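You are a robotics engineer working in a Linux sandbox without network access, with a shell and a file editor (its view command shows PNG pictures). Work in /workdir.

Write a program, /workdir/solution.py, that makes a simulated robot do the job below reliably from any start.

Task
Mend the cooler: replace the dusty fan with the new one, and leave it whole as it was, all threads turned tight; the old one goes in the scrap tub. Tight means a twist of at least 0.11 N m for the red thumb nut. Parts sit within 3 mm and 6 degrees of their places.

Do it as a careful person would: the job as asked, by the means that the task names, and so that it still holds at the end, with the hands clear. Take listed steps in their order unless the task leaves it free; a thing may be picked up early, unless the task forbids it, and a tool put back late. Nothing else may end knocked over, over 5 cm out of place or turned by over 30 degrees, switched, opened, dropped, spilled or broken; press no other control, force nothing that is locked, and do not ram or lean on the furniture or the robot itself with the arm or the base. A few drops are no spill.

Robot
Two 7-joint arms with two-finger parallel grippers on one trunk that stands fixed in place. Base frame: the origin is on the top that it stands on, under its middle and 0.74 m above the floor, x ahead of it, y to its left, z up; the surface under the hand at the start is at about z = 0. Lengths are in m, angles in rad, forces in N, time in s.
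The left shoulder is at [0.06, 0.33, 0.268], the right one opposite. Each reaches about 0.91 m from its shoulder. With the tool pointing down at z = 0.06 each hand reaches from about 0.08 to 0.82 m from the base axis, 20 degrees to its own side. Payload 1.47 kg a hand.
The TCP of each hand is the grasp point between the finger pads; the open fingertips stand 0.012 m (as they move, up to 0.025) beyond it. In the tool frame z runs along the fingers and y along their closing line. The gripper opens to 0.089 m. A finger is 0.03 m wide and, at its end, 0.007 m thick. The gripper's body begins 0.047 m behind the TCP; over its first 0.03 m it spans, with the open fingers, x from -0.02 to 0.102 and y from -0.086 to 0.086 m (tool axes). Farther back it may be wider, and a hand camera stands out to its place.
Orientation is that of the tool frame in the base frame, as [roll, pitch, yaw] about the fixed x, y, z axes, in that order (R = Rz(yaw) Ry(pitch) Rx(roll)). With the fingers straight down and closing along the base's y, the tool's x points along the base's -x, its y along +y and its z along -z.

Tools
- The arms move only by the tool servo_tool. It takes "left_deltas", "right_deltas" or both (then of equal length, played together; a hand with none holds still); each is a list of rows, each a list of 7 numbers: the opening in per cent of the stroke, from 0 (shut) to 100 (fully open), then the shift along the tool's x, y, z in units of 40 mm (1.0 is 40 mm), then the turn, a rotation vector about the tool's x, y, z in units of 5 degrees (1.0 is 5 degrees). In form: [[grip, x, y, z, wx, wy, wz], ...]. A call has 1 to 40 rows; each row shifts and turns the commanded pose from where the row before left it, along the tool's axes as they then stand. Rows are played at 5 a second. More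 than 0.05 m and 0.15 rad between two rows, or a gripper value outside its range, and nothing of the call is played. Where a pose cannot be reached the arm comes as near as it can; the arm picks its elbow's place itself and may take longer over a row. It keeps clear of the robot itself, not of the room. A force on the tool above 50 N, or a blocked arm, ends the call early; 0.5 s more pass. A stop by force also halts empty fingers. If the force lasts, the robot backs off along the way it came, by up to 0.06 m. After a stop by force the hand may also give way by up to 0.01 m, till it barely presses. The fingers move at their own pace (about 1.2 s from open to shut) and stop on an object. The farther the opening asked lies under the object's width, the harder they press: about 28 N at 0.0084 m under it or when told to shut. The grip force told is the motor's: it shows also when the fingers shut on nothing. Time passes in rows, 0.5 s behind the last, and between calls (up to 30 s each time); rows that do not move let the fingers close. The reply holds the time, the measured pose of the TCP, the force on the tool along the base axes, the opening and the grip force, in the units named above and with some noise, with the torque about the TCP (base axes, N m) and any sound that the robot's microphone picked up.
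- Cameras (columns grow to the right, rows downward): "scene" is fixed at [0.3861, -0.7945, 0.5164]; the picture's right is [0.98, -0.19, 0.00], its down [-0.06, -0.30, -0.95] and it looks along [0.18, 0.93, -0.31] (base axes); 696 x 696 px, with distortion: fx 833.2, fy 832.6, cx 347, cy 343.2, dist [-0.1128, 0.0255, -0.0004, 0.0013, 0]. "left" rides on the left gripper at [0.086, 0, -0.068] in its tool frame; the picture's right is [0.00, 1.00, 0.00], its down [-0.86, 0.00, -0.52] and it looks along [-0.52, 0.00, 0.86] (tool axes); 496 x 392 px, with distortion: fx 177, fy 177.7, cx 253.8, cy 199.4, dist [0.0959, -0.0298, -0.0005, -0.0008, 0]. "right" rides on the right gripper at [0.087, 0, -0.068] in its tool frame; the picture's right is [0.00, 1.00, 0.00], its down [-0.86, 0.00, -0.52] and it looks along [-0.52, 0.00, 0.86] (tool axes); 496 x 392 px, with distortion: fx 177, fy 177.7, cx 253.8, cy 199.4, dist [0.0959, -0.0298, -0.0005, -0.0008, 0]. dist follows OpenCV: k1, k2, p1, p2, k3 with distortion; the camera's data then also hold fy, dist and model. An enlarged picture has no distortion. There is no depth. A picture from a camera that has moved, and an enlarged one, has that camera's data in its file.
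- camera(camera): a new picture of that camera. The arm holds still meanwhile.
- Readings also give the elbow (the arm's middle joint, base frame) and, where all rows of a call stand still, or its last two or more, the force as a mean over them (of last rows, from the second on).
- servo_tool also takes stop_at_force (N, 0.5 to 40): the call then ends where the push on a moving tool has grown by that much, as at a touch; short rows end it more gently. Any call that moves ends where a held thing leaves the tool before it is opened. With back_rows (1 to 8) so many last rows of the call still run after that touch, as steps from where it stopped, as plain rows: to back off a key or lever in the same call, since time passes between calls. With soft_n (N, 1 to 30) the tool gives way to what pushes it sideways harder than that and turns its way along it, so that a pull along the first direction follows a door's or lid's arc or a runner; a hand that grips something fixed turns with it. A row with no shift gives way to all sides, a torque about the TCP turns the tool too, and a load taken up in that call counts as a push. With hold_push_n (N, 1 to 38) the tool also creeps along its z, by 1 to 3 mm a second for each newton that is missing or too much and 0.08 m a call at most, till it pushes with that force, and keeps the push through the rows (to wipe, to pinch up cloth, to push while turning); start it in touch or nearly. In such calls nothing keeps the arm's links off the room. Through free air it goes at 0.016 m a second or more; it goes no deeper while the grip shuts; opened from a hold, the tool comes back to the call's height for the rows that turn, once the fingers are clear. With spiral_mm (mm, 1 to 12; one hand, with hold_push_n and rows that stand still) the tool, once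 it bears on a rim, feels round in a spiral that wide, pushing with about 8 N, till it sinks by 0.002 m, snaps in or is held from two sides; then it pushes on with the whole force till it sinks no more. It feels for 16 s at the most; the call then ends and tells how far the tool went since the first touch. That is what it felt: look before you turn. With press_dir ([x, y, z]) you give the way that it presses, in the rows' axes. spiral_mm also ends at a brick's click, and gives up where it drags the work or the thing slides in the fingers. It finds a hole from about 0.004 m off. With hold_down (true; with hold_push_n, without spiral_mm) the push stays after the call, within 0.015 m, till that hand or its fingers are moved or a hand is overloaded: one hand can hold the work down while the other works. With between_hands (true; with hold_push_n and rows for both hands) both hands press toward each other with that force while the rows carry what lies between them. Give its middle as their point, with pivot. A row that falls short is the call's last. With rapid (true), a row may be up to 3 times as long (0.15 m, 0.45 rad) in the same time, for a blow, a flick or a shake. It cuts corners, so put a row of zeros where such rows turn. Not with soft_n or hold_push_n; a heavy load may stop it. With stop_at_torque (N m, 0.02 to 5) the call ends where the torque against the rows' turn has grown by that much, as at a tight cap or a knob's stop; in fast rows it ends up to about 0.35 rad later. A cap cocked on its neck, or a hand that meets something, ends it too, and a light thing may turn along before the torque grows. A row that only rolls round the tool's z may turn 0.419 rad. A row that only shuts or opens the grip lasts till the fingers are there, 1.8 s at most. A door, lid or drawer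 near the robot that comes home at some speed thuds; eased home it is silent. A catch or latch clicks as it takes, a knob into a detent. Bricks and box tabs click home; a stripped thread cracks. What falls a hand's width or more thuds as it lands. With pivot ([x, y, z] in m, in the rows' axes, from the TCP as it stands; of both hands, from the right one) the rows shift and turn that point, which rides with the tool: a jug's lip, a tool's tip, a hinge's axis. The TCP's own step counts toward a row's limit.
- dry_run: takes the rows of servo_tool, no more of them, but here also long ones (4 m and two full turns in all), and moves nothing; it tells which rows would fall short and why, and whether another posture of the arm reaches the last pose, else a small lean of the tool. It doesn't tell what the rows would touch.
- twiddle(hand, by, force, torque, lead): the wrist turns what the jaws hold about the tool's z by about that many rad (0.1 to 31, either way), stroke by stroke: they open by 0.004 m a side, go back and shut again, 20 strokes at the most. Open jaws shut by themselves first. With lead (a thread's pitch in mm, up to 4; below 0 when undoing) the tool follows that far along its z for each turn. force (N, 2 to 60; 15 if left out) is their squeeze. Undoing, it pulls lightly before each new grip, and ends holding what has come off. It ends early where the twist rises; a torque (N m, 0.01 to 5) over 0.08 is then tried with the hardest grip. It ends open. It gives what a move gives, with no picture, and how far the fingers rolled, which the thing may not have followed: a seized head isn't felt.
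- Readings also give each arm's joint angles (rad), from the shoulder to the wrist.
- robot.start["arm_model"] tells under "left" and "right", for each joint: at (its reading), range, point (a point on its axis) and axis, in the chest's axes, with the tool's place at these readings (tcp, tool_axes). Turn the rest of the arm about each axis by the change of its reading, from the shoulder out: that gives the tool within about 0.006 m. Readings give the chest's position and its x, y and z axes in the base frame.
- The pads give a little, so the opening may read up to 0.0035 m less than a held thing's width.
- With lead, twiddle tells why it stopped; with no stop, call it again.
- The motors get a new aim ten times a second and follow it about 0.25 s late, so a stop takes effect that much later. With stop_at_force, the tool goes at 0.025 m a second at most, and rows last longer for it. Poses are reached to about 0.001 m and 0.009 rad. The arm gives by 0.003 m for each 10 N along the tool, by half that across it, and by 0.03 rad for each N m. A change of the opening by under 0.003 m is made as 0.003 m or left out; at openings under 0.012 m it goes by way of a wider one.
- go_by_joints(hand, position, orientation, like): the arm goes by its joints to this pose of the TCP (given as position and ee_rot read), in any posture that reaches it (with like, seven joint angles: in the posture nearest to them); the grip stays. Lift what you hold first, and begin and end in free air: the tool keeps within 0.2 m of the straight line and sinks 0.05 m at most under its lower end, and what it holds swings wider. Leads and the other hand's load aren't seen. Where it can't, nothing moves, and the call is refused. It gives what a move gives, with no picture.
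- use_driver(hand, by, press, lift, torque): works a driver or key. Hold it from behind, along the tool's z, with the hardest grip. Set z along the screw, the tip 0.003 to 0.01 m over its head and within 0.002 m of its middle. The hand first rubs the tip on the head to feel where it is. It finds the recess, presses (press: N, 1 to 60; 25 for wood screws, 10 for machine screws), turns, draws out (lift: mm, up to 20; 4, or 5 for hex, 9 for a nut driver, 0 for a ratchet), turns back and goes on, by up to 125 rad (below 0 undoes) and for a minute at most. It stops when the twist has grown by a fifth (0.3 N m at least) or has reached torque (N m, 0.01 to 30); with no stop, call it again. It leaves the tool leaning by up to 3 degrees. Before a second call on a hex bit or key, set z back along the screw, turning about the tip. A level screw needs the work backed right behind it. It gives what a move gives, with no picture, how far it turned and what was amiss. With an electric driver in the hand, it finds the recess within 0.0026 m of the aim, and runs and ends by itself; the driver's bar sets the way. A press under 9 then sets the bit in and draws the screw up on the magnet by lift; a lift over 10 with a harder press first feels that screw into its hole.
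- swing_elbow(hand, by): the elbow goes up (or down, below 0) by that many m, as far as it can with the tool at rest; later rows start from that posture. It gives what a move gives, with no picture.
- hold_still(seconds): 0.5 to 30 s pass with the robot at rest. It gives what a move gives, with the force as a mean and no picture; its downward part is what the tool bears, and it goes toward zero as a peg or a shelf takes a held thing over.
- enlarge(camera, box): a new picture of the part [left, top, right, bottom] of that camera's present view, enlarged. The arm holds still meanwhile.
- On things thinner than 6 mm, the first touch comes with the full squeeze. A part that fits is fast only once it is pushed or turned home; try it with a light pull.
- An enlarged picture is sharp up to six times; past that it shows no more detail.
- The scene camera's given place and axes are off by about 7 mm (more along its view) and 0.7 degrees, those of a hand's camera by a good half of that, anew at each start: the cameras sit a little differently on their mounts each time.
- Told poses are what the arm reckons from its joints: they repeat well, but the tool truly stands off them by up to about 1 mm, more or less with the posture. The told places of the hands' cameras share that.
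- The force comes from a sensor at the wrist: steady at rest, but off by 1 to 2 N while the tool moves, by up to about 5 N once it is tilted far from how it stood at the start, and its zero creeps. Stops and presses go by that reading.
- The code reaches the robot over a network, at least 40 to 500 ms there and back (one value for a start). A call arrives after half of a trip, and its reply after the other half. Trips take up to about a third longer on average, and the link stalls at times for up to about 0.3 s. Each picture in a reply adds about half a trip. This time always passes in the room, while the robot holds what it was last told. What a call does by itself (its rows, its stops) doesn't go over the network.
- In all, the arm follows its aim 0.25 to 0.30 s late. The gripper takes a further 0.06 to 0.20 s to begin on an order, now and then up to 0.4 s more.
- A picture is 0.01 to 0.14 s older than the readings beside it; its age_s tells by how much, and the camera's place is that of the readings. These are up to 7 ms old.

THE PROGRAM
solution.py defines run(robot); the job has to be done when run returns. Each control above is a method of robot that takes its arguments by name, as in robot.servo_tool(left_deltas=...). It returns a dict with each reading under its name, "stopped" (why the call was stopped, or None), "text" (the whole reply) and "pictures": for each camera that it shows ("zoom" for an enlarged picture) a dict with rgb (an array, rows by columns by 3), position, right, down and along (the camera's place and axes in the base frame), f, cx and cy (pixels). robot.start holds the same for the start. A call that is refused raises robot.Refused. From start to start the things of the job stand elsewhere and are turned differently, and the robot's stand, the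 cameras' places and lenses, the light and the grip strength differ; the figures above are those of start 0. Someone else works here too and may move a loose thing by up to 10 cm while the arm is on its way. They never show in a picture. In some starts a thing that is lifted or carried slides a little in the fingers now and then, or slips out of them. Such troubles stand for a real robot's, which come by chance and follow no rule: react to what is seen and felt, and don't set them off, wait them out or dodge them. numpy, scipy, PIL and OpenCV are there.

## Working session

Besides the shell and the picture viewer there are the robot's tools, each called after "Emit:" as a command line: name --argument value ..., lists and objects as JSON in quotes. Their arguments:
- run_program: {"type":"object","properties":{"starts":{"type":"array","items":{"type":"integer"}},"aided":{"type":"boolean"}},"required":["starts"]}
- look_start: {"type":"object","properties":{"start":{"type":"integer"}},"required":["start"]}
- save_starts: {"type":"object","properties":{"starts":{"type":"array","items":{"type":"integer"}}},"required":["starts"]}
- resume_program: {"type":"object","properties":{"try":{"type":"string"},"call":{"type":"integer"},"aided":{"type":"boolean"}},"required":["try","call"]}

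Start 0 reads:
time_s: 0.0
left_position: [0.3226, 0.446, 0.372]
left_ee_rot: [3.141, 0.0, -3.138]
left_contact_force: [0.0, 0.0, 0.0]
left_moment: [0.0, 0.0, 0.0]
left_gripper_width: 0.0887
left_gripper_force: 0.0
left_joint angles: [-0.93, -0.682, 0.326, 2.178, 0.202, 1.618, 2.482]
left_elbow: [-0.0139, 0.2029, 0.5269]
right_position: [0.3886, 0.0474, 0.3079]
right_ee_rot: [-3.14, 0.0, 3.14]
right_contact_force: [0.0, 0.0, 0.0]
right_moment: [0.0, 0.0, 0.0]
right_gripper_width: 0.0887
right_gripper_force: 0.1
right_joint angles: [0.757, 0.073, 0.101, 1.724, -0.009, 1.346, -2.279]
right_elbow: [0.1099, -0.276, 0.5561]
chest position: [0.0, -0.0, 0.2681]
chest axes: [[1.0, 0.0002, 0.0], [-0.0002, 1.0, 0.0], [0.0, 0.0, 1.0]]
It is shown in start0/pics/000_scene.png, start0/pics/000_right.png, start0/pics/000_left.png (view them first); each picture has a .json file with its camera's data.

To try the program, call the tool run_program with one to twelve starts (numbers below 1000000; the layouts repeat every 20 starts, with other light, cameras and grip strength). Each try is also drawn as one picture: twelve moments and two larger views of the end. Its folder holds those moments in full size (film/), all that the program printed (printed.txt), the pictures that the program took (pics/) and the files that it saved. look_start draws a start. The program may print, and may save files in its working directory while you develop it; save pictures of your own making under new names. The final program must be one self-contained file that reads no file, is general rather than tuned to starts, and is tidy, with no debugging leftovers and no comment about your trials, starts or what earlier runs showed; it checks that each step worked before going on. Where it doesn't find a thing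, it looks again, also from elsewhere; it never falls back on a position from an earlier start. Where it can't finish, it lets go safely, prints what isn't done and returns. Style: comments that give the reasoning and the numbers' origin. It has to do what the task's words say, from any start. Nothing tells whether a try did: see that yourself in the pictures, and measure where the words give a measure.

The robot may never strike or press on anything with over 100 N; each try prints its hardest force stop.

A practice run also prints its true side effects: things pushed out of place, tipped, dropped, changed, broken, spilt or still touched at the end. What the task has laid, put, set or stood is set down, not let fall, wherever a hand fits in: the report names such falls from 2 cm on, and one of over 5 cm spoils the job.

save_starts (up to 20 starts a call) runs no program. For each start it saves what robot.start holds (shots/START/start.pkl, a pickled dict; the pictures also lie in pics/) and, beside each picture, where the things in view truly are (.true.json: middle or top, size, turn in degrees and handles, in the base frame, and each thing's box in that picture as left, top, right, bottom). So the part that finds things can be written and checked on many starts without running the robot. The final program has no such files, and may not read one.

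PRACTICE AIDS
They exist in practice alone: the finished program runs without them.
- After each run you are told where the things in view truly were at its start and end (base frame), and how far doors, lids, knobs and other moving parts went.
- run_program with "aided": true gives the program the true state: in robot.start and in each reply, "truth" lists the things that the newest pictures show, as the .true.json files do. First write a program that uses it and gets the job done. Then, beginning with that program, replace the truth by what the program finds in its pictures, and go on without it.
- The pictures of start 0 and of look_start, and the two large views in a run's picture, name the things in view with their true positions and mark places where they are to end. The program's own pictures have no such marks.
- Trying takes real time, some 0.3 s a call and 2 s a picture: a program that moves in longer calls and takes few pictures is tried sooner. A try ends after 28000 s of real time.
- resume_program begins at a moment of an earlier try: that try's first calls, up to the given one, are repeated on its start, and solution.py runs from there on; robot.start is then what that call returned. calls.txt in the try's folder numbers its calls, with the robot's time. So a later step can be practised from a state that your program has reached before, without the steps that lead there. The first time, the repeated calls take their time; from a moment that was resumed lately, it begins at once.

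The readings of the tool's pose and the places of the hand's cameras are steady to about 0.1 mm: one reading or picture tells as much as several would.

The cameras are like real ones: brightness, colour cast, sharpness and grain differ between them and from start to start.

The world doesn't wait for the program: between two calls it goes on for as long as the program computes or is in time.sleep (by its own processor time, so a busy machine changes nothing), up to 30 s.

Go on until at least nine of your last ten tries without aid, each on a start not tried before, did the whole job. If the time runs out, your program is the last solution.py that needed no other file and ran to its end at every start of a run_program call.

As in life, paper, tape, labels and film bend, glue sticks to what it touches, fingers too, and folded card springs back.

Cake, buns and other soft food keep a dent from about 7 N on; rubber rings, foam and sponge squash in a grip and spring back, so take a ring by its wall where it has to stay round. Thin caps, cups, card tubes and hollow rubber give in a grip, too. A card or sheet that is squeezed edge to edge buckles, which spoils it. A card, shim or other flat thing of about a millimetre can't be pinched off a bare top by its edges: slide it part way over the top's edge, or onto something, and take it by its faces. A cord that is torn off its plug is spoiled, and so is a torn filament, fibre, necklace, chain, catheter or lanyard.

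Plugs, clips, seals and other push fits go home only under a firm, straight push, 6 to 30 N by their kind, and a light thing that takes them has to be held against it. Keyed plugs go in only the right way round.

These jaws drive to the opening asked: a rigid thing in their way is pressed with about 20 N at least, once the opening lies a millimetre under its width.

```bash
cd /workdir; ls -laR . | head -50; nproc; free -g; python3 --version
```

```text
.:
total 16
drwxr-xr-x  4 agent agent 4096 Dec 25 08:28 .
drwxr-xr-x 22 root  root  4096 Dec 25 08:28 ..
drwxr-xr-x  2 agent agent 4096 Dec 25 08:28 pics
drwxr-xr-x  3 agent agent 4096 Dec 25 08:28 start0

./pics:
total 8
drwxr-xr-x 2 agent agent 4096 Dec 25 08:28 .
drwxr-xr-x 4 agent agent 4096 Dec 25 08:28 ..

./start0:
total 12
drwxr-xr-x 3 agent agent 4096 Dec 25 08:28 .
drwxr-xr-x 4 agent agent 4096 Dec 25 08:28 ..
drwxr-xr-x 2 agent agent 4096 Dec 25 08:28 pics

./start0/pics:
total 1144
drwxr-xr-x 2 agent agent   4096 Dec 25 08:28 .
drwxr-xr-x 3 agent agent   4096 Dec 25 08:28 ..
-rw-r--r-- 1 agent agent    270 Jan  1  1970 000_left.json
-rw-r--r-- 1 agent agent 317260 Jan  1  1970 000_left.png
-rw-r--r-- 1 agent agent    273 Jan  1  1970 000_right.json
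-rw-r--r-- 1 agent agent 269305 Jan  1  1970 000_right.png
-rw-r--r-- 1 agent agent    277 Jan  1  1970 000_scene.json
-rw-r--r-- 1 agent agent 558352 Jan  1  1970 000_scene.png
2
               total        used        free      shared  buff/cache   available
Mem:               3           0           3           0           0           3
Swap:              0           0           0
Python 3.13.15
```

View /workdir/start0/pics/000_scene.png

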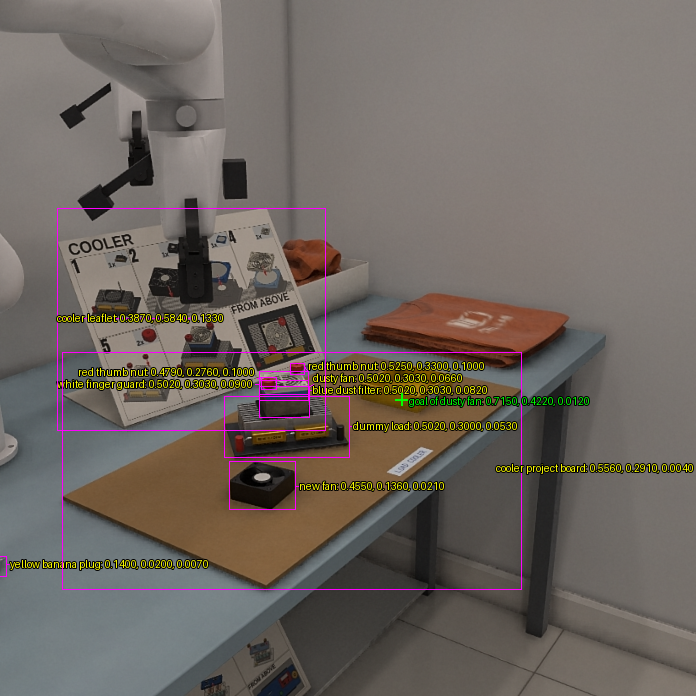

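View /workdir/start0/pics/000_right.png

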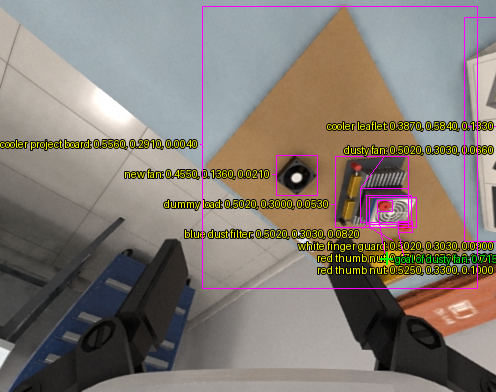

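View /workdir/start0/pics/000_left.png

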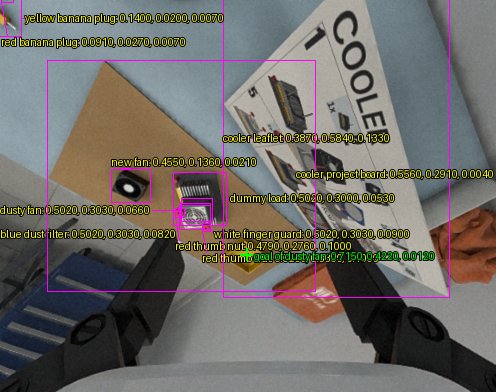

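Emit:
save_starts --starts '[0,1,2,3,4,5,6,7,8,9,10,11,12,13,14,15,16,17,18,19]'

```text
shots/0: start.pkl, pics/000_scene.true.json, pics/000_right.true.json, pics/000_left.true.json
shots/1: start.pkl, pics/000_scene.true.json, pics/000_right.true.json, pics/000_left.true.json
shots/2: start.pkl, pics/000_scene.true.json, pics/000_right.true.json, pics/000_left.true.json
shots/3: start.pkl, pics/000_scene.true.json, pics/000_right.true.json, pics/000_left.true.json
shots/4: start.pkl, pics/000_scene.true.json, pics/000_right.true.json, pics/000_left.true.json
shots/5: start.pkl, pics/000_scene.true.json, pics/000_right.true.json, pics/000_left.true.json
shots/6: start.pkl, pics/000_scene.true.json, pics/000_right.true.json, pics/000_left.true.json
shots/7: start.pkl, pics/000_scene.true.json, pics/000_right.true.json, pics/000_left.true.json
shots/8: start.pkl, pics/000_scene.true.json, pics/000_right.true.json, pics/000_left.true.json
shots/9: start.pkl, pics/000_scene.true.json, pics/000_right.true.json, pics/000_left.true.json
shots/10: start.pkl, pics/000_scene.true.json, pics/000_right.true.json, pics/000_left.true.json
shots/11: start.pkl, pics/000_scene.true.json, pics/000_right.true.json, pics/000_left.true.json
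shots/12: start.pkl, pics/000_scene.true.json, pics/000_right.true.json, pics/000_left.true.json
shots/13: start.pkl, pics/000_scene.true.json, pics/000_right.true.json, pics/000_left.true.json
shots/14: start.pkl, pics/000_scene.true.json, pics/000_right.true.json, pics/000_left.true.json
shots/15: start.pkl, pics/000_scene.true.json, pics/000_right.true.json, pics/000_left.true.json
shots/16: start.pkl, pics/000_scene.true.json, pics/000_right.true.json, pics/000_left.true.json
shots/17: start.pkl, pics/000_scene.true.json, pics/000_right.true.json, pics/000_left.true.json
shots/18: start.pkl, pics/000_scene.true.json, pics/000_right.true.json, pics/000_left.true.json
shots/19: start.pkl, pics/000_scene.true.json, pics/000_right.true.json, pics/000_left.true.json
```

```bash
cd /workdir; cat start0/pics/*.json; echo; ls -R shots | head -40; pip list 2>/dev/null
```

```text
{"position": [0.236, 0.4458, 0.4393], "right": [-0.0019, 1.0, 0.0007], "down": [0.856, 0.0012, 0.517], "along": [0.517, 0.0016, -0.856], "f": 177.0, "cx": 253.8, "cy": 199.4, "fy": 177.7, "dist": [0.0959, -0.0298, -0.0005, -0.0008, 0], "model": "radial", "age_s": 0.045}{"position": [0.3027, 0.0478, 0.3754], "right": [0.0019, 1.0, -0.0023], "down": [0.856, -0.0005, 0.517], "along": [0.5171, -0.003, -0.856], "f": 177.0, "cx": 253.8, "cy": 199.4, "fy": 177.7, "dist": [0.0959, -0.0298, -0.0005, -0.0008, 0], "model": "radial", "age_s": 0.018}{"position": [0.3861, -0.7945, 0.5164], "right": [0.9812, -0.1929, 0.0], "down": [-0.0597, -0.3035, -0.951], "along": [0.1835, 0.9331, -0.3093], "f": 833.2, "cx": 347.0, "cy": 343.2, "fy": 832.6, "dist": [-0.1128, 0.0255, -0.0004, 0.0013, 0], "model": "radial", "age_s": 0.089}
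shots:
0
1
10
11
12
13
14
15
16
17
18
19
2
3
4
5
6
7
8
9

shots/0:
pics
start.pkl

shots/0/pics:
000_left.json
000_left.png
000_left.true.json
000_right.json
000_right.png
000_right.true.json
000_scene.json
000_scene.png
000_scene.true.json

shots/1:
pics
start.pkl
```

```bash
cd /workdir; python3 -c "
import json,pickle
d=json.load(open('shots/0/pics/000_scene.true.json'));print(json.dumps(d,indent=0)[:6000].replace('\n',' '))
s=pickle.load(open('shots/0/start.pkl','rb'))
for k,v in s.items():
    if k!='pictures': print(k,':',v)
print({k:list(v.keys()) for k,v in s['pictures'].items()})
import cv2,scipy,numpy,PIL;print(cv2.__version__,scipy.__version__,numpy.__version__,PIL.__version__)
"; python3 -c "import matplotlib" ; python3 -c "import numba"; python3 -c "import torch"; which gcc g++
```

```text
{ "time_s": 0.0, "things": [ { "name": "dummy load", "centre": [ 0.502, 0.3, 0.053 ], "size": [ 0.16, 0.11, 0.09 ], "yaw": 4.0, "tilt": 0, "foot_top_z": [ 0.008, 0.098 ], "box": [ 224, 396, 349, 457 ] }, { "name": "new fan", "centre": [ 0.455, 0.136, 0.021 ], "size": [ 0.06, 0.06, 0.025 ], "yaw": -37.0, "tilt": 0, "foot_top_z": [ 0.008, 0.033 ], "box": [ 229, 461, 295, 509 ] }, { "name": "blue dust filter", "centre": [ 0.502, 0.303, 0.082 ], "size": [ 0.06, 0.06, 0.009 ], "yaw": 4.0, "tilt": 0, "foot_top_z": [ 0.078, 0.087 ], "box": [ 259, 380, 308, 400 ] }, { "name": "white finger guard", "centre": [ 0.502, 0.303, 0.09 ], "size": [ 0.06, 0.06, 0.007 ], "yaw": 4.0, "tilt": 0, "foot_top_z": [ 0.087, 0.094 ], "box": [ 259, 371, 308, 394 ] }, { "name": "red thumb nut", "centre": [ 0.479, 0.276, 0.1 ], "size": [ 0.019, 0.019, 0.012 ], "yaw": 4.0, "tilt": 0, "foot_top_z": [ 0.094, 0.106 ], "box": [ 261, 377, 276, 389 ] }, { "name": "red thumb nut", "centre": [ 0.525, 0.33, 0.1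 ], "size": [ 0.019, 0.019, 0.012 ], "yaw": 4.0, "tilt": 0, "foot_top_z": [ 0.094, 0.106 ], "box": [ 290, 363, 304, 374 ] }, { "name": "dusty fan", "centre": [ 0.502, 0.303, 0.066 ], "size": [ 0.06, 0.06, 0.025 ], "yaw": 4.0, "tilt": 0, "foot_top_z": [ 0.053, 0.078 ], "box": [ 259, 386, 309, 417 ] }, { "name": "scrap tub", "top": [ 0.715, 0.422, 0.012 ], "size": [ 0.108, 0.096 ], "yaw": 45.0 }, { "name": "cooler leaflet", "centre": [ 0.387, 0.584, 0.133 ], "size": [ 0.42, 0.193, 0.265 ], "yaw": 35.0, "tilt": 0, "foot_top_z": [ 0.0, 0.265 ], "box": [ 57, 208, 325, 430 ] }, { "name": "yellow banana plug", "centre": [ 0.14, 0.02, 0.007 ], "size": [ 0.014, 0.014, 0.057 ], "yaw": 45.0, "tilt": 90, "foot_top_z": [ 0.0, 0.014 ], "box": [ -12, 556, 6, 576 ] }, { "name": "cooler project board", "centre": [ 0.556, 0.291, 0.004 ], "size": [ 0.66, 0.33, 0.008 ], "yaw": 45.0, "tilt": 0, "foot_top_z": [ 0.0, 0.008 ], "box": [ 62, 352, 521, 589 ] }, { "name": "red banana plug", "centre": [ 0.091, 0.027, 0.007 ], "size": [ 0.014, 0.014, 0.057 ], "yaw": 45.0, "tilt": 90, "foot_top_z": [ 0.0, 0.014 ] } ] }
stopped : None
text : time_s: 0.0
left_position: [0.3226, 0.446, 0.372]
left_ee_rot: [3.141, 0.0, -3.138]
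left_contact_force: [0.0, 0.0, 0.0]
left_moment: [0.0, 0.0, 0.0]
left_gripper_width: 0.0887
left_gripper_force: 0.0
left_joint angles: [-0.93, -0.682, 0.326, 2.178, 0.202, 1.618, 2.482]
left_elbow: [-0.0139, 0.2029, 0.5269]
right_position: [0.3886, 0.0474, 0.3079]
right_ee_rot: [-3.14, 0.0, 3.14]
right_contact_force: [0.0, 0.0, 0.0]
right_moment: [0.0, 0.0, 0.0]
right_gripper_width: 0.0887
right_gripper_force: 0.1
right_joint angles: [0.757, 0.073, 0.101, 1.724, -0.009, 1.346, -2.279]
right_elbow: [0.1099, -0.276, 0.5561]
chest position: [0.0, -0.0, 0.2681]
chest axes: [[1.0, 0.0002, 0.0], [-0.0002, 1.0, 0.0], [0.0, 0.0, 1.0]]
time_s : 0.0
left_position : [0.3226, 0.446, 0.372]
left_ee_rot : [3.141, 0.0, -3.138]
left_contact_force : [0.0, 0.0, 0.0]
left_moment : [0.0, 0.0, 0.0]
left_gripper_width : 0.0887
left_gripper_force : 0.0
left_joint angles : [-0.93, -0.682, 0.326, 2.178, 0.202, 1.618, 2.482]
left_elbow : [-0.0139, 0.2029, 0.5269]
right_position : [0.3886, 0.0474, 0.3079]
right_ee_rot : [-3.14, 0.0, 3.14]
right_contact_force : [0.0, 0.0, 0.0]
right_moment : [0.0, 0.0, 0.0]
right_gripper_width : 0.0887
right_gripper_force : 0.1
right_joint angles : [0.757, 0.073, 0.101, 1.724, -0.009, 1.346, -2.279]
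right_elbow : [0.1099, -0.276, 0.5561]
chest position : [0.0, -0.0, 0.2681]
chest axes : [[1.0, 0.0002, 0.0], [-0.0002, 1.0, 0.0], [0.0, 0.0, 1.0]]
arm_model : {'left': {'at': [-0.93044, -0.68173, 0.32655, 2.17817, 0.20333, 1.61757, 2.48133], 'range': [[-3.05433, 3.05433], [-2.02458, 2.05949], [-3.05433, 3.05433], [-0.05236, 3.15905], [-3.05433, 3.05433], [-1.65806, 3.10669], [-3.05433, 3.05433]], 'point': [[0.06, 0.33, 0.0], [0.06, 0.33, 0.0], [-0.0503, 0.182, 0.2276], [-0.0137, 0.2029, 0.2589], [0.2627, 0.399, 0.3508], [0.2627, 0.399, 0.3508], [0.3225, 0.4459, 0.2538]], 'axis': [[0.0, 0.0, -1.0], [-0.8018, 0.5976, 0.0], [0.3765, 0.5052, -0.7765], [-0.6106, 0.7657, 0.2021], [-0.787, -0.6152, -0.047], [-0.6159, 0.7878, 0.0005], [0.0001, -0.0005, 1.0]], 'slides': [False, False, False, False, False, False, False], 'tcp': [0.3225, 0.446, 0.104], 'tool_axes': [[-1.0, -0.0032, 0.0001], [-0.0032, 1.0, 0.0005], [-0.0001, 0.0005, -1.0]]}, 'right': {'at': [0.75835, 0.07348, 0.10088, 1.72439, -0.00925, 1.346, -2.2794], 'range': [[-3.05433, 3.05433], [-2.02458, 2.05949], [-3.05433, 3.05433], [-0.05236, 3.15905], [-3.05433, 3.05433], [-1.65806, 3.10669], [-3.05433, 3.05433]], 'point': [[0.06, -0.33, 0.0], [0.06, -0.33, 0.0], [0.0756, -0.3152, 0.2922], [0.1098, -0.2755, 0.2884], [0.3392, -0.0097, 0.2869], [0.3392, -0.0097, 0.2869], [0.3887, 0.0477, 0.1898]], 'axis': [[0.0, 0.0, 1.0], [-0.6877, 0.726, 0.0], [0.0533, 0.0505, 0.9973], [-0.7571, 0.6532, 0.0074], [0.6353, 0.7389, -0.2248], [-0.7585, 0.6517, -0.0016], [-0.0001, -0.0026, -1.0]], 'slides': [False, False, False, False, False, False, False], 'tcp': [0.3887, 0.0474, 0.04], 'tool_axes': [[-1.0, 0.0012, 0.0001], [0.0012, 1.0, -0.0026], [-0.0001, -0.0026, -1.0]]}}
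{'scene': ['position', 'right', 'down', 'along', 'f', 'cx', 'cy', 'fy', 'dist', 'model', 'age_s', 'rgb'], 'right': ['position', 'right', 'down', 'along', 'f', 'cx', 'cy', 'fy', 'dist', 'model', 'age_s', 'rgb'], 'left': ['position', 'right', 'down', 'along', 'f', 'cx', 'cy', 'fy', 'dist', 'model', 'age_s', 'rgb']}
4.12.0 1.16.1 2.3.5 12.3.0Traceback (most recent call last):
  File "<string>", line 1, in <module>
    import matplotlib
ModuleNotFoundError: No module named 'matplotlib'
Traceback (most recent call last):
  File "<string>", line 1, in <module>
    import numba
ModuleNotFoundError: No module named 'numba'
Traceback (most recent call last):
  File "<string>", line 1, in <module>
    import torch
ModuleNotFoundError: No module named 'torch'
which: no gcc in (/usr/local/sbin:/usr/local/bin:/usr/sbin:/usr/bin:/sbin:/bin)
which: no g++ in (/usr/local/sbin:/usr/local/bin:/usr/sbin:/usr/bin:/sbin:/bin)
```

```bash
cd /workdir; mkdir -p view; python3 -c "
from PIL import Image
for k in range(5):
    M=Image.new('RGB',(1392,1392))
    for j in range(4):
        M.paste(Image.open(f'shots/{k*4+j}/pics/000_scene.png'),((j%2)*696,(j//2)*696))
    M.save(f'view/scenes{k}.png')
"
```

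```text
(no output)
```

View /workdir/view/scenes0.png

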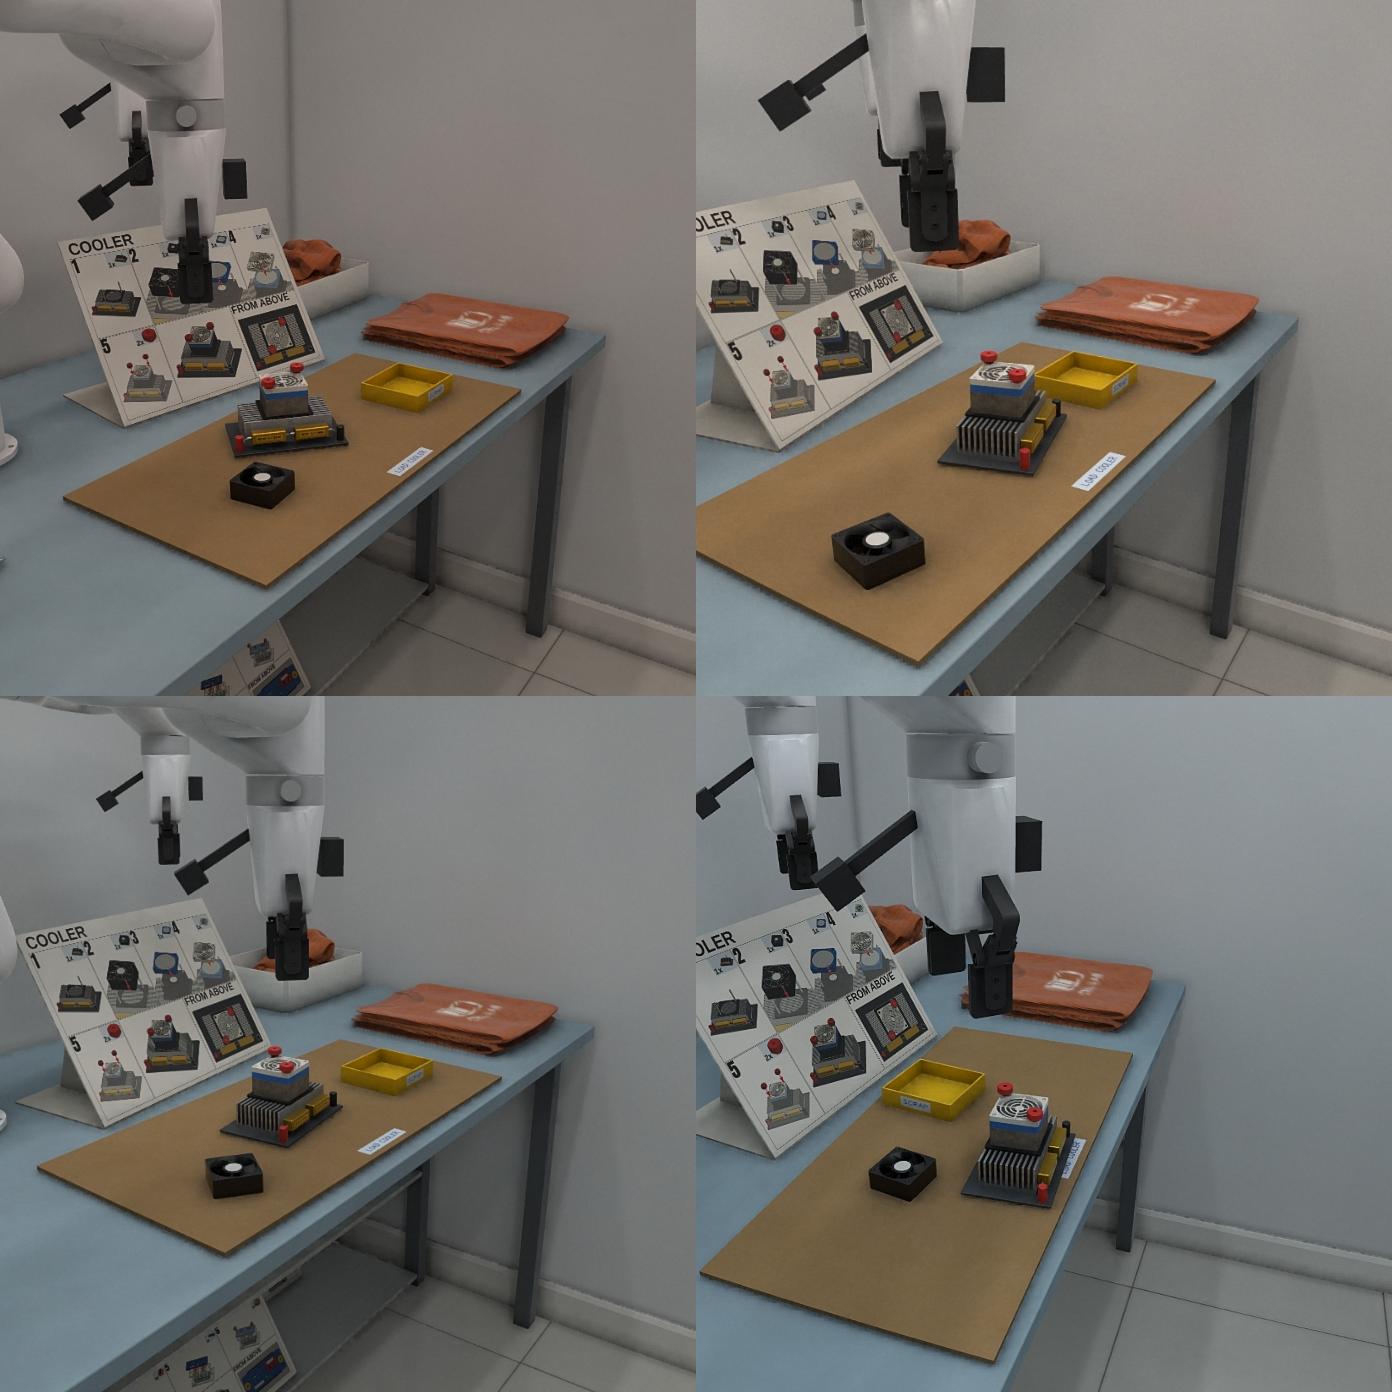

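```bash
cd /workdir; python3 -c "
import json,pickle
for s in range(20):
    T={}
    seen={}
    for c in ['scene','left','right']:
        d=json.load(open(f'shots/{s}/pics/000_{c}.true.json'))
        for t in d['things']:
            key=t['name']+str(t.get('centre',t.get('top')))
            T[key]=t
    st=pickle.load(open(f'shots/{s}/start.pkl','rb'))
    print('==',s,st['left_position'],st['right_position'],st['pictures']['scene']['position'],st['chest position'])
    for k,t in T.items():
        print('   ',t['name'],t.get('centre',t.get('top')),t['size'],t['yaw'],end=';')
    print()
"
```

```text
== 0 [0.3226, 0.446, 0.372] [0.3886, 0.0474, 0.3079] [ 0.3861 -0.7945  0.5164] [0.0, -0.0, 0.2681]
    dummy load [0.502, 0.3, 0.053] [0.16, 0.11, 0.09] 4.0;    new fan [0.455, 0.136, 0.021] [0.06, 0.06, 0.025] -37.0;    blue dust filter [0.502, 0.303, 0.082] [0.06, 0.06, 0.009] 4.0;    white finger guard [0.502, 0.303, 0.09] [0.06, 0.06, 0.007] 4.0;    red thumb nut [0.479, 0.276, 0.1] [0.019, 0.019, 0.012] 4.0;    red thumb nut [0.525, 0.33, 0.1] [0.019, 0.019, 0.012] 4.0;    dusty fan [0.502, 0.303, 0.066] [0.06, 0.06, 0.025] 4.0;    scrap tub [0.715, 0.422, 0.012] [0.108, 0.096] 45.0;    cooler leaflet [0.387, 0.584, 0.133] [0.42, 0.193, 0.265] 35.0;    yellow banana plug [0.14, 0.02, 0.007] [0.014, 0.014, 0.057] 45.0;    cooler project board [0.556, 0.291, 0.004] [0.66, 0.33, 0.008] 45.0;    red banana plug [0.091, 0.027, 0.007] [0.014, 0.014, 0.057] 45.0;
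== 1 [0.4575, 0.4611, 0.3273] [0.4619, 0.0284, 0.3108] [ 0.4175 -0.5296  0.4068] [0.0, -0.0002, 0.268]
    dummy load [0.563, 0.277, 0.053] [0.16, 0.11, 0.09] 62.0;    new fan [0.408, 0.062, 0.021] [0.06, 0.06, 0.025] 118.0;    blue dust filter [0.561, 0.278, 0.082] [0.06, 0.06, 0.009] 62.0;    white finger guard [0.561, 0.278, 0.09] [0.06, 0.06, 0.007] 62.0;    red thumb nut [0.571, 0.244, 0.1] [0.019, 0.019, 0.012] 62.0;    red thumb nut [0.55, 0.312, 0.1] [0.019, 0.019, 0.012] 62.0;    dusty fan [0.561, 0.278, 0.066] [0.06, 0.06, 0.025] 62.0;    scrap tub [0.701, 0.413, 0.012] [0.108, 0.096] 46.0;    cooler leaflet [0.336, 0.545, 0.133] [0.42, 0.193, 0.265] 57.0;    cooler project board [0.543, 0.281, 0.004] [0.66, 0.33, 0.008] 46.0;    scrap tub [0.701, 0.413, 0.022] [0.116, 0.104, 0.028] 46.0;
== 2 [0.372, 0.5381, 0.3619] [0.4984, 0.0051, 0.3049] [ 0.4114 -0.8241  0.4802] [-0.0, -0.0001, 0.268]
    dummy load [0.52, 0.274, 0.053] [0.16, 0.11, 0.09] 53.0;    new fan [0.44, 0.09, 0.021] [0.06, 0.06, 0.025] -172.0;    blue dust filter [0.517, 0.276, 0.082] [0.06, 0.06, 0.009] 53.0;    white finger guard [0.517, 0.276, 0.09] [0.06, 0.06, 0.007] 53.0;    red thumb nut [0.522, 0.241, 0.1] [0.019, 0.019, 0.012] 53.0;    red thumb nut [0.513, 0.311, 0.1] [0.019, 0.019, 0.012] 53.0;    dusty fan [0.517, 0.276, 0.066] [0.06, 0.06, 0.025] 53.0;    scrap tub [0.705, 0.418, 0.012] [0.108, 0.096] 44.0;    cooler leaflet [0.328, 0.517, 0.133] [0.42, 0.193, 0.265] 50.0;    cooler project board [0.544, 0.289, 0.004] [0.66, 0.33, 0.008] 44.0;
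== 3 [0.3875, 0.3904, 0.3646] [0.4619, 0.025, 0.3421] [ 0.2807 -0.4659  0.5356] [0.0001, 0.0002, 0.2681]
    dummy load [0.593, 0.208, 0.053] [0.16, 0.11, 0.09] 51.0;    new fan [0.447, 0.235, 0.021] [0.06, 0.06, 0.025] -141.0;    blue dust filter [0.591, 0.21, 0.082] [0.06, 0.06, 0.009] 51.0;    white finger guard [0.591, 0.21, 0.09] [0.06, 0.06, 0.007] 51.0;    red thumb nut [0.595, 0.174, 0.1] [0.019, 0.019, 0.012] 51.0;    red thumb nut [0.587, 0.245, 0.1] [0.019, 0.019, 0.012] 51.0;    dusty fan [0.591, 0.21, 0.066] [0.06, 0.06, 0.025] 51.0;    scrap tub [0.547, 0.418, 0.012] [0.108, 0.096] -50.0;    cooler leaflet [0.4, 0.567, 0.133] [0.42, 0.193, 0.265] 42.0;    scrap tub [0.547, 0.418, 0.022] [0.116, 0.104, 0.028] -50.0;    cooler project board [0.552, 0.297, 0.004] [0.66, 0.33, 0.008] 47.0;
== 4 [0.3716, 0.4609, 0.3008] [0.4618, 0.023, 0.2805] [1.303  0.2704 0.4476] [0.0, -0.0001, 0.2681]
    dummy load [0.509, 0.239, 0.053] [0.16, 0.11, 0.09] 62.0;    new fan [0.446, 0.375, 0.021] [0.06, 0.06, 0.025] 79.0;    blue dust filter [0.506, 0.241, 0.082] [0.06, 0.06, 0.009] 62.0;    white finger guard [0.506, 0.241, 0.09] [0.06, 0.06, 0.007] 62.0;    red thumb nut [0.517, 0.207, 0.1] [0.019, 0.019, 0.012] 62.0;    red thumb nut [0.496, 0.274, 0.1] [0.019, 0.019, 0.012] 62.0;    dusty fan [0.506, 0.241, 0.066] [0.06, 0.06, 0.025] 62.0;    scrap tub [0.669, 0.403, 0.012] [0.108, 0.096] 45.0;    cooler leaflet [0.332, 0.546, 0.133] [0.42, 0.193, 0.265] 43.0;    cooler project board [0.511, 0.271, 0.004] [0.66, 0.33, 0.008] 45.0;    scrap tub [0.669, 0.403, 0.022] [0.116, 0.104, 0.028] 45.0;    yellow banana plug [0.14, 0.02, 0.007] [0.014, 0.014, 0.057] 45.0;
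== 5 [0.4108, 0.4383, 0.2652] [0.4991, 0.0066, 0.3358] [1.3029 0.4157 0.4073] [0.0, -0.0, 0.2679]
    dummy load [0.564, 0.308, 0.053] [0.16, 0.11, 0.09] 48.0;    new fan [0.399, 0.211, 0.021] [0.06, 0.06, 0.025] -91.0;    blue dust filter [0.562, 0.31, 0.082] [0.06, 0.06, 0.009] 48.0;    white finger guard [0.562, 0.31, 0.09] [0.06, 0.06, 0.007] 48.0;    red thumb nut [0.564, 0.275, 0.1] [0.019, 0.019, 0.012] 48.0;    red thumb nut [0.56, 0.346, 0.1] [0.019, 0.019, 0.012] 48.0;    dusty fan [0.562, 0.31, 0.066] [0.06, 0.06, 0.025] 48.0;    scrap tub [0.707, 0.446, 0.012] [0.108, 0.096] 45.0;    cooler leaflet [0.352, 0.571, 0.133] [0.42, 0.193, 0.265] 39.0;    cooler project board [0.548, 0.315, 0.004] [0.66, 0.33, 0.008] 45.0;    scrap tub [0.707, 0.446, 0.022] [0.116, 0.104, 0.028] 45.0;
== 6 [0.3435, 0.5128, 0.3717] [0.3878, 0.0558, 0.3204] [ 0.4841 -0.4359  0.5144] [0.0001, -0.0001, 0.2679]
    dummy load [0.492, 0.297, 0.053] [0.16, 0.11, 0.09] 63.0;    new fan [0.531, 0.142, 0.021] [0.06, 0.06, 0.025] -92.0;    blue dust filter [0.489, 0.298, 0.082] [0.06, 0.06, 0.009] 63.0;    white finger guard [0.489, 0.298, 0.09] [0.06, 0.06, 0.007] 63.0;    red thumb nut [0.5, 0.264, 0.1] [0.019, 0.019, 0.012] 63.0;    red thumb nut [0.478, 0.332, 0.1] [0.019, 0.019, 0.012] 63.0;    dusty fan [0.489, 0.298, 0.066] [0.06, 0.06, 0.025] 63.0;    scrap tub [0.701, 0.426, 0.012] [0.108, 0.096] 45.0;    cooler leaflet [0.301, 0.516, 0.133] [0.42, 0.193, 0.265] 42.0;    cooler project board [0.543, 0.294, 0.004] [0.66, 0.33, 0.008] 45.0;
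== 7 [0.4405, 0.4593, 0.3668] [0.4625, 0.0184, 0.3046] [ 0.4628 -0.4671  0.4511] [0.0001, -0.0, 0.268]
    dummy load [0.524, 0.345, 0.053] [0.16, 0.11, 0.09] 96.0;    new fan [0.421, 0.111, 0.021] [0.06, 0.06, 0.025] -100.0;    blue dust filter [0.521, 0.344, 0.082] [0.06, 0.06, 0.009] 96.0;    white finger guard [0.521, 0.344, 0.09] [0.06, 0.06, 0.007] 96.0;    red thumb nut [0.548, 0.322, 0.1] [0.019, 0.019, 0.012] 96.0;    red thumb nut [0.493, 0.367, 0.1] [0.019, 0.019, 0.012] 96.0;    dusty fan [0.521, 0.344, 0.066] [0.06, 0.06, 0.025] 96.0;    scrap tub [0.697, 0.419, 0.012] [0.108, 0.096] 43.0;    cooler leaflet [0.314, 0.527, 0.133] [0.42, 0.193, 0.265] 52.0;    cooler project board [0.534, 0.293, 0.004] [0.66, 0.33, 0.008] 43.0;    scrap tub [0.697, 0.419, 0.022] [0.116, 0.104, 0.028] 43.0;
== 8 [0.4009, 0.4998, 0.2663] [0.4623, -0.0306, 0.2788] [ 0.2051 -0.8319  0.4239] [-0.0, 0.0001, 0.268]
    dummy load [0.557, 0.231, 0.053] [0.16, 0.11, 0.09] 49.0;    new fan [0.423, 0.303, 0.021] [0.06, 0.06, 0.025] -62.0;    blue dust filter [0.555, 0.233, 0.082] [0.06, 0.06, 0.009] 49.0;    white finger guard [0.555, 0.233, 0.09] [0.06, 0.06, 0.007] 49.0;    red thumb nut [0.557, 0.198, 0.1] [0.019, 0.019, 0.012] 49.0;    red thumb nut [0.553, 0.268, 0.1] [0.019, 0.019, 0.012] 49.0;    dusty fan [0.555, 0.233, 0.066] [0.06, 0.06, 0.025] 49.0;    scrap tub [0.699, 0.419, 0.012] [0.108, 0.096] 46.0;    cooler leaflet [0.353, 0.553, 0.133] [0.42, 0.193, 0.265] 46.0;    cooler project board [0.543, 0.285, 0.004] [0.66, 0.33, 0.008] 46.0;    scrap tub [0.699, 0.419, 0.022] [0.116, 0.104, 0.028] 46.0;    yellow banana plug [0.14, 0.02, 0.007] [0.014, 0.014, 0.057] 45.0;
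== 9 [0.3792, 0.5164, 0.2989] [0.463, 0.0085, 0.3355] [1.3191 0.2522 0.378 ] [-0.0002, 0.0002, 0.268]
    dummy load [0.479, 0.32, 0.053] [0.16, 0.11, 0.09] 38.0;    new fan [0.479, 0.142, 0.021] [0.06, 0.06, 0.025] 129.0;    blue dust filter [0.477, 0.322, 0.082] [0.06, 0.06, 0.009] 38.0;    white finger guard [0.477, 0.322, 0.09] [0.06, 0.06, 0.007] 38.0;    red thumb nut [0.473, 0.287, 0.1] [0.019, 0.019, 0.012] 38.0;    red thumb nut [0.481, 0.357, 0.1] [0.019, 0.019, 0.012] 38.0;    dusty fan [0.477, 0.322, 0.066] [0.06, 0.06, 0.025] 38.0;    scrap tub [0.713, 0.428, 0.012] [0.108, 0.096] 44.0;    cooler leaflet [0.317, 0.527, 0.133] [0.42, 0.193, 0.265] 44.0;    cooler project board [0.552, 0.3, 0.004] [0.66, 0.33, 0.008] 44.0;    scrap tub [0.713, 0.428, 0.022] [0.116, 0.104, 0.028] 44.0;
== 10 [0.3668, 0.4851, 0.3722] [0.5133, 0.0023, 0.2707] [1.2779 0.3537 0.4507] [-0.0001, 0.0002, 0.2681]
    dummy load [0.504, 0.337, 0.053] [0.16, 0.11, 0.09] 52.0;    new fan [0.364, 0.272, 0.021] [0.06, 0.06, 0.025] -66.0;    blue dust filter [0.502, 0.339, 0.082] [0.06, 0.06, 0.009] 52.0;    white finger guard [0.502, 0.339, 0.09] [0.06, 0.06, 0.007] 52.0;    red thumb nut [0.506, 0.304, 0.1] [0.019, 0.019, 0.012] 52.0;    red thumb nut [0.498, 0.374, 0.1] [0.019, 0.019, 0.012] 52.0;    dusty fan [0.502, 0.339, 0.066] [0.06, 0.06, 0.025] 52.0;    scrap tub [0.685, 0.394, 0.012] [0.108, 0.096] 45.0;    cooler leaflet [0.325, 0.496, 0.133] [0.42, 0.193, 0.265] 46.0;    cooler project board [0.525, 0.264, 0.004] [0.66, 0.33, 0.008] 45.0;
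== 11 [0.3905, 0.5083, 0.3013] [0.3892, 0.0403, 0.3236] [1.3031 0.224  0.3998] [-0.0001, 0.0, 0.268]
    dummy load [0.52, 0.35, 0.053] [0.16, 0.11, 0.09] 46.0;    new fan [0.397, 0.13, 0.021] [0.06, 0.06, 0.025] -117.0;    blue dust filter [0.518, 0.352, 0.082] [0.06, 0.06, 0.009] 46.0;    white finger guard [0.518, 0.352, 0.09] [0.06, 0.06, 0.007] 46.0;    red thumb nut [0.519, 0.317, 0.1] [0.019, 0.019, 0.012] 46.0;    red thumb nut [0.517, 0.387, 0.1] [0.019, 0.019, 0.012] 46.0;    dusty fan [0.518, 0.352, 0.066] [0.06, 0.06, 0.025] 46.0;    scrap tub [0.597, 0.216, 0.012] [0.108, 0.096] 127.0;    cooler leaflet [0.334, 0.513, 0.133] [0.42, 0.193, 0.265] 44.0;    cooler project board [0.575, 0.322, 0.004] [0.66, 0.33, 0.008] 46.0;    yellow banana plug [0.14, 0.02, 0.007] [0.014, 0.014, 0.057] 45.0;    scrap tub [0.597, 0.216, 0.022] [0.116, 0.104, 0.028] 127.0;    red banana plug [0.091, 0.027, 0.007] [0.014, 0.014, 0.057] 45.0;    blue banana plug [0.079, 0.072, 0.007] [0.014, 0.014, 0.057] 45.0;
== 12 [0.3513, 0.38, 0.3327] [0.4558, 0.0803, 0.2624] [ 0.3155 -0.7949  0.3741] [-0.0, 0.0002, 0.2679]
    dummy load [0.489, 0.286, 0.053] [0.16, 0.11, 0.09] 27.0;    new fan [0.459, 0.097, 0.021] [0.06, 0.06, 0.025] -107.0;    blue dust filter [0.487, 0.288, 0.082] [0.06, 0.06, 0.009] 27.0;    white finger guard [0.487, 0.288, 0.09] [0.06, 0.06, 0.007] 27.0;    red thumb nut [0.476, 0.255, 0.1] [0.019, 0.019, 0.012] 27.0;    red thumb nut [0.499, 0.322, 0.1] [0.019, 0.019, 0.012] 27.0;    dusty fan [0.487, 0.288, 0.066] [0.06, 0.06, 0.025] 27.0;    scrap tub [0.687, 0.427, 0.012] [0.108, 0.096] 45.0;    cooler leaflet [0.293, 0.52, 0.133] [0.42, 0.193, 0.265] 46.0;    cooler project board [0.529, 0.295, 0.004] [0.66, 0.33, 0.008] 45.0;    yellow banana plug [0.14, 0.02,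 0.007] [0.014, 0.014, 0.057] 45.0;
== 13 [0.4201, 0.4883, 0.3323] [0.4631, 0.0008, 0.3531] [ 0.2236 -0.4894  0.4193] [-0.0, -0.0, 0.2681]
    dummy load [0.539, 0.183, 0.053] [0.16, 0.11, 0.09] 53.0;    new fan [0.417, 0.248, 0.021] [0.06, 0.06, 0.025] -67.0;    blue dust filter [0.537, 0.185, 0.082] [0.06, 0.06, 0.009] 53.0;    white finger guard [0.537, 0.185, 0.09] [0.06, 0.06, 0.007] 53.0;    red thumb nut [0.541, 0.15, 0.1] [0.019, 0.019, 0.012] 53.0;    red thumb nut [0.532, 0.22, 0.1] [0.019, 0.019, 0.012] 53.0;    dusty fan [0.537, 0.185, 0.066] [0.06, 0.06, 0.025] 53.0;    scrap tub [0.527, 0.418, 0.012] [0.108, 0.096] -71.0;    cooler leaflet [0.374, 0.552, 0.133] [0.42, 0.193, 0.265] 43.0;    scrap tub [0.527, 0.418, 0.022] [0.116, 0.104, 0.028] -71.0;    cooler project board [0.514, 0.27, 0.004] [0.66, 0.33, 0.008] 43.0;
== 14 [0.3562, 0.3979, 0.3398] [0.3856, 0.0717, 0.3302] [1.3108 0.3017 0.4359] [0.0, -0.0, 0.2681]
    dummy load [0.509, 0.309, 0.053] [0.16, 0.11, 0.09] 33.0;    new fan [0.422, 0.155, 0.021] [0.06, 0.06, 0.025] 129.0;    blue dust filter [0.507, 0.311, 0.082] [0.06, 0.06, 0.009] 33.0;    white finger guard [0.507, 0.311, 0.09] [0.06, 0.06, 0.007] 33.0;    red thumb nut [0.5, 0.277, 0.1] [0.019, 0.019, 0.012] 33.0;    red thumb nut [0.514, 0.346, 0.1] [0.019, 0.019, 0.012] 33.0;    dusty fan [0.507, 0.311, 0.066] [0.06, 0.06, 0.025] 33.0;    scrap tub [0.713, 0.449, 0.012] [0.108, 0.096] 45.0;    cooler leaflet [0.327, 0.505, 0.133] [0.42, 0.193, 0.265] 44.0;    cooler project board [0.554, 0.319, 0.004] [0.66, 0.33, 0.008] 45.0;    yellow banana plug [0.14, 0.02, 0.007] [0.014, 0.014, 0.057] 45.0;    red banana plug [0.091, 0.027, 0.007] [0.014, 0.014, 0.057] 45.0;    blue banana plug [0.079, 0.072, 0.007] [0.014, 0.014, 0.057] 45.0;
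== 15 [0.3884, 0.5098, 0.3221] [0.462, 0.0287, 0.2999] [1.2769 0.2852 0.3219] [0.0001, 0.0001, 0.2681]
    dummy load [0.468, 0.277, 0.053] [0.16, 0.11, 0.09] 63.0;    new fan [0.362, 0.056, 0.021] [0.06, 0.06, 0.025] -99.0;    blue dust filter [0.465, 0.279, 0.082] [0.06, 0.06, 0.009] 63.0;    white finger guard [0.465, 0.279, 0.09] [0.06, 0.06, 0.007] 63.0;    red thumb nut [0.476, 0.245, 0.1] [0.019, 0.019, 0.012] 63.0;    red thumb nut [0.454, 0.312, 0.1] [0.019, 0.019, 0.012] 63.0;    dusty fan [0.465, 0.279, 0.066] [0.06, 0.06, 0.025] 63.0;    scrap tub [0.685, 0.395, 0.012] [0.108, 0.096] 44.0;    cooler leaflet [0.329, 0.551, 0.133] [0.42, 0.193, 0.265] 34.0;    cooler project board [0.523, 0.267, 0.004] [0.66, 0.33, 0.008] 44.0;    yellow banana plug [0.14, 0.02, 0.007] [0.014, 0.014, 0.057] 45.0;    scrap tub [0.685, 0.395, 0.022] [0.116, 0.104, 0.028] 44.0;
== 16 [0.4434, 0.4677, 0.2909] [0.4627, 0.0008, 0.3677] [ 0.2649 -0.4675  0.3422] [0.0001, 0.0, 0.268]
    dummy load [0.587, 0.288, 0.053] [0.16, 0.11, 0.09] 52.0;    new fan [0.361, 0.279, 0.021] [0.06, 0.06, 0.025] 134.0;    blue dust filter [0.584, 0.29, 0.082] [0.06, 0.06, 0.009] 52.0;    white finger guard [0.584, 0.29, 0.09] [0.06, 0.06, 0.007] 52.0;    red thumb nut [0.589, 0.255, 0.1] [0.019, 0.019, 0.012] 52.0;    red thumb nut [0.58, 0.325, 0.1] [0.019, 0.019, 0.012] 52.0;    dusty fan [0.584, 0.29, 0.066] [0.06, 0.06, 0.025] 52.0;    scrap tub [0.687, 0.42, 0.012] [0.108, 0.096] 45.0;    cooler leaflet [0.387, 0.598, 0.133] [0.42, 0.193, 0.265] 34.0;    cooler project board [0.527, 0.29, 0.004] [0.66, 0.33, 0.008] 45.0;    scrap tub [0.687, 0.42, 0.022] [0.116, 0.104, 0.028] 45.0;
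== 17 [0.4336, 0.4719, 0.2872] [0.3862, 0.0656, 0.3549] [ 0.5174 -0.5284  0.4045] [-0.0001, -0.0001, 0.2682]
    dummy load [0.48, 0.33, 0.053] [0.16, 0.11, 0.09] 30.0;    new fan [0.56, 0.227, 0.021] [0.06, 0.06, 0.025] -94.0;    blue dust filter [0.479, 0.333, 0.082] [0.06, 0.06, 0.009] 30.0;    white finger guard [0.479, 0.333, 0.09] [0.06, 0.06, 0.007] 30.0;    red thumb nut [0.47, 0.299, 0.1] [0.019, 0.019, 0.012] 30.0;    red thumb nut [0.488, 0.367, 0.1] [0.019, 0.019, 0.012] 30.0;    dusty fan [0.479, 0.333, 0.066] [0.06, 0.06, 0.025] 30.0;    scrap tub [0.67, 0.384, 0.012] [0.108, 0.096] 43.0;    cooler leaflet [0.328, 0.547, 0.133] [0.42, 0.193, 0.265] 57.0;    cooler project board [0.507, 0.258, 0.004] [0.66, 0.33, 0.008] 43.0;    scrap tub [0.67, 0.384, 0.022] [0.116, 0.104, 0.028] 43.0;
== 18 [0.4027, 0.4984, 0.3011] [0.3905, 0.0315, 0.3007] [ 0.4661 -0.46    0.4641] [0.0002, -0.0, 0.268]
    dummy load [0.514, 0.344, 0.053] [0.16, 0.11, 0.09] 48.0;    new fan [0.512, 0.149, 0.021] [0.06, 0.06, 0.025] -89.0;    blue dust filter [0.511, 0.346, 0.082] [0.06, 0.06, 0.009] 48.0;    white finger guard [0.511, 0.346, 0.09] [0.06, 0.06, 0.007] 48.0;    red thumb nut [0.513, 0.31, 0.1] [0.019, 0.019, 0.012] 48.0;    red thumb nut [0.51, 0.381, 0.1] [0.019, 0.019, 0.012] 48.0;    dusty fan [0.511, 0.346, 0.066] [0.06, 0.06, 0.025] 48.0;    scrap tub [0.706, 0.439, 0.012] [0.108, 0.096] 46.0;    cooler leaflet [0.336, 0.559, 0.133] [0.42, 0.193, 0.265] 44.0;    cooler project board [0.55, 0.304, 0.004] [0.66, 0.33, 0.008] 46.0;    scrap tub [0.706, 0.439, 0.022] [0.116, 0.104, 0.028] 46.0;
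== 19 [0.4019, 0.4892, 0.2632] [0.4616, 0.0286, 0.3535] [1.3074 0.2942 0.3246] [0.0001, 0.0, 0.2681]
    dummy load [0.509, 0.326, 0.053] [0.16, 0.11, 0.09] 77.0;    new fan [0.371, 0.061, 0.021] [0.06, 0.06, 0.025] -97.0;    blue dust filter [0.506, 0.327, 0.082] [0.06, 0.06, 0.009] 77.0;    white finger guard [0.506, 0.327, 0.09] [0.06, 0.06, 0.007] 77.0;    red thumb nut [0.525, 0.297, 0.1] [0.019, 0.019, 0.012] 77.0;    red thumb nut [0.488, 0.357, 0.1] [0.019, 0.019, 0.012] 77.0;    dusty fan [0.506, 0.327, 0.066] [0.06, 0.06, 0.025] 77.0;    scrap tub [0.681, 0.408, 0.012] [0.108, 0.096] 46.0;    cooler leaflet [0.337, 0.509, 0.133] [0.42, 0.193, 0.265] 48.0;    cooler project board [0.525, 0.274, 0.004] [0.66, 0.33, 0.008] 46.0;    scrap tub [0.681, 0.408, 0.022] [0.116, 0.104, 0.028] 46.0;
```

```bash
cd /workdir; cat > solution.py <<'EOF'
def run(robot):
    for b in ([20,195,330,435],[40,240,160,360],[95,230,215,350],[135,215,255,335],[170,200,290,320],[60,310,180,430],[120,290,240,410],[190,270,310,390],[220,335,350,465],[180,425,290,535],[330,320,450,440]):
        r=robot.enlarge(camera='scene',box=b)
        print({k:(v if k!='rgb' else v.shape) for k,v in r['pictures']['zoom'].items()})
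    print(r['text'])
EOF
```

```text
(no output)
```

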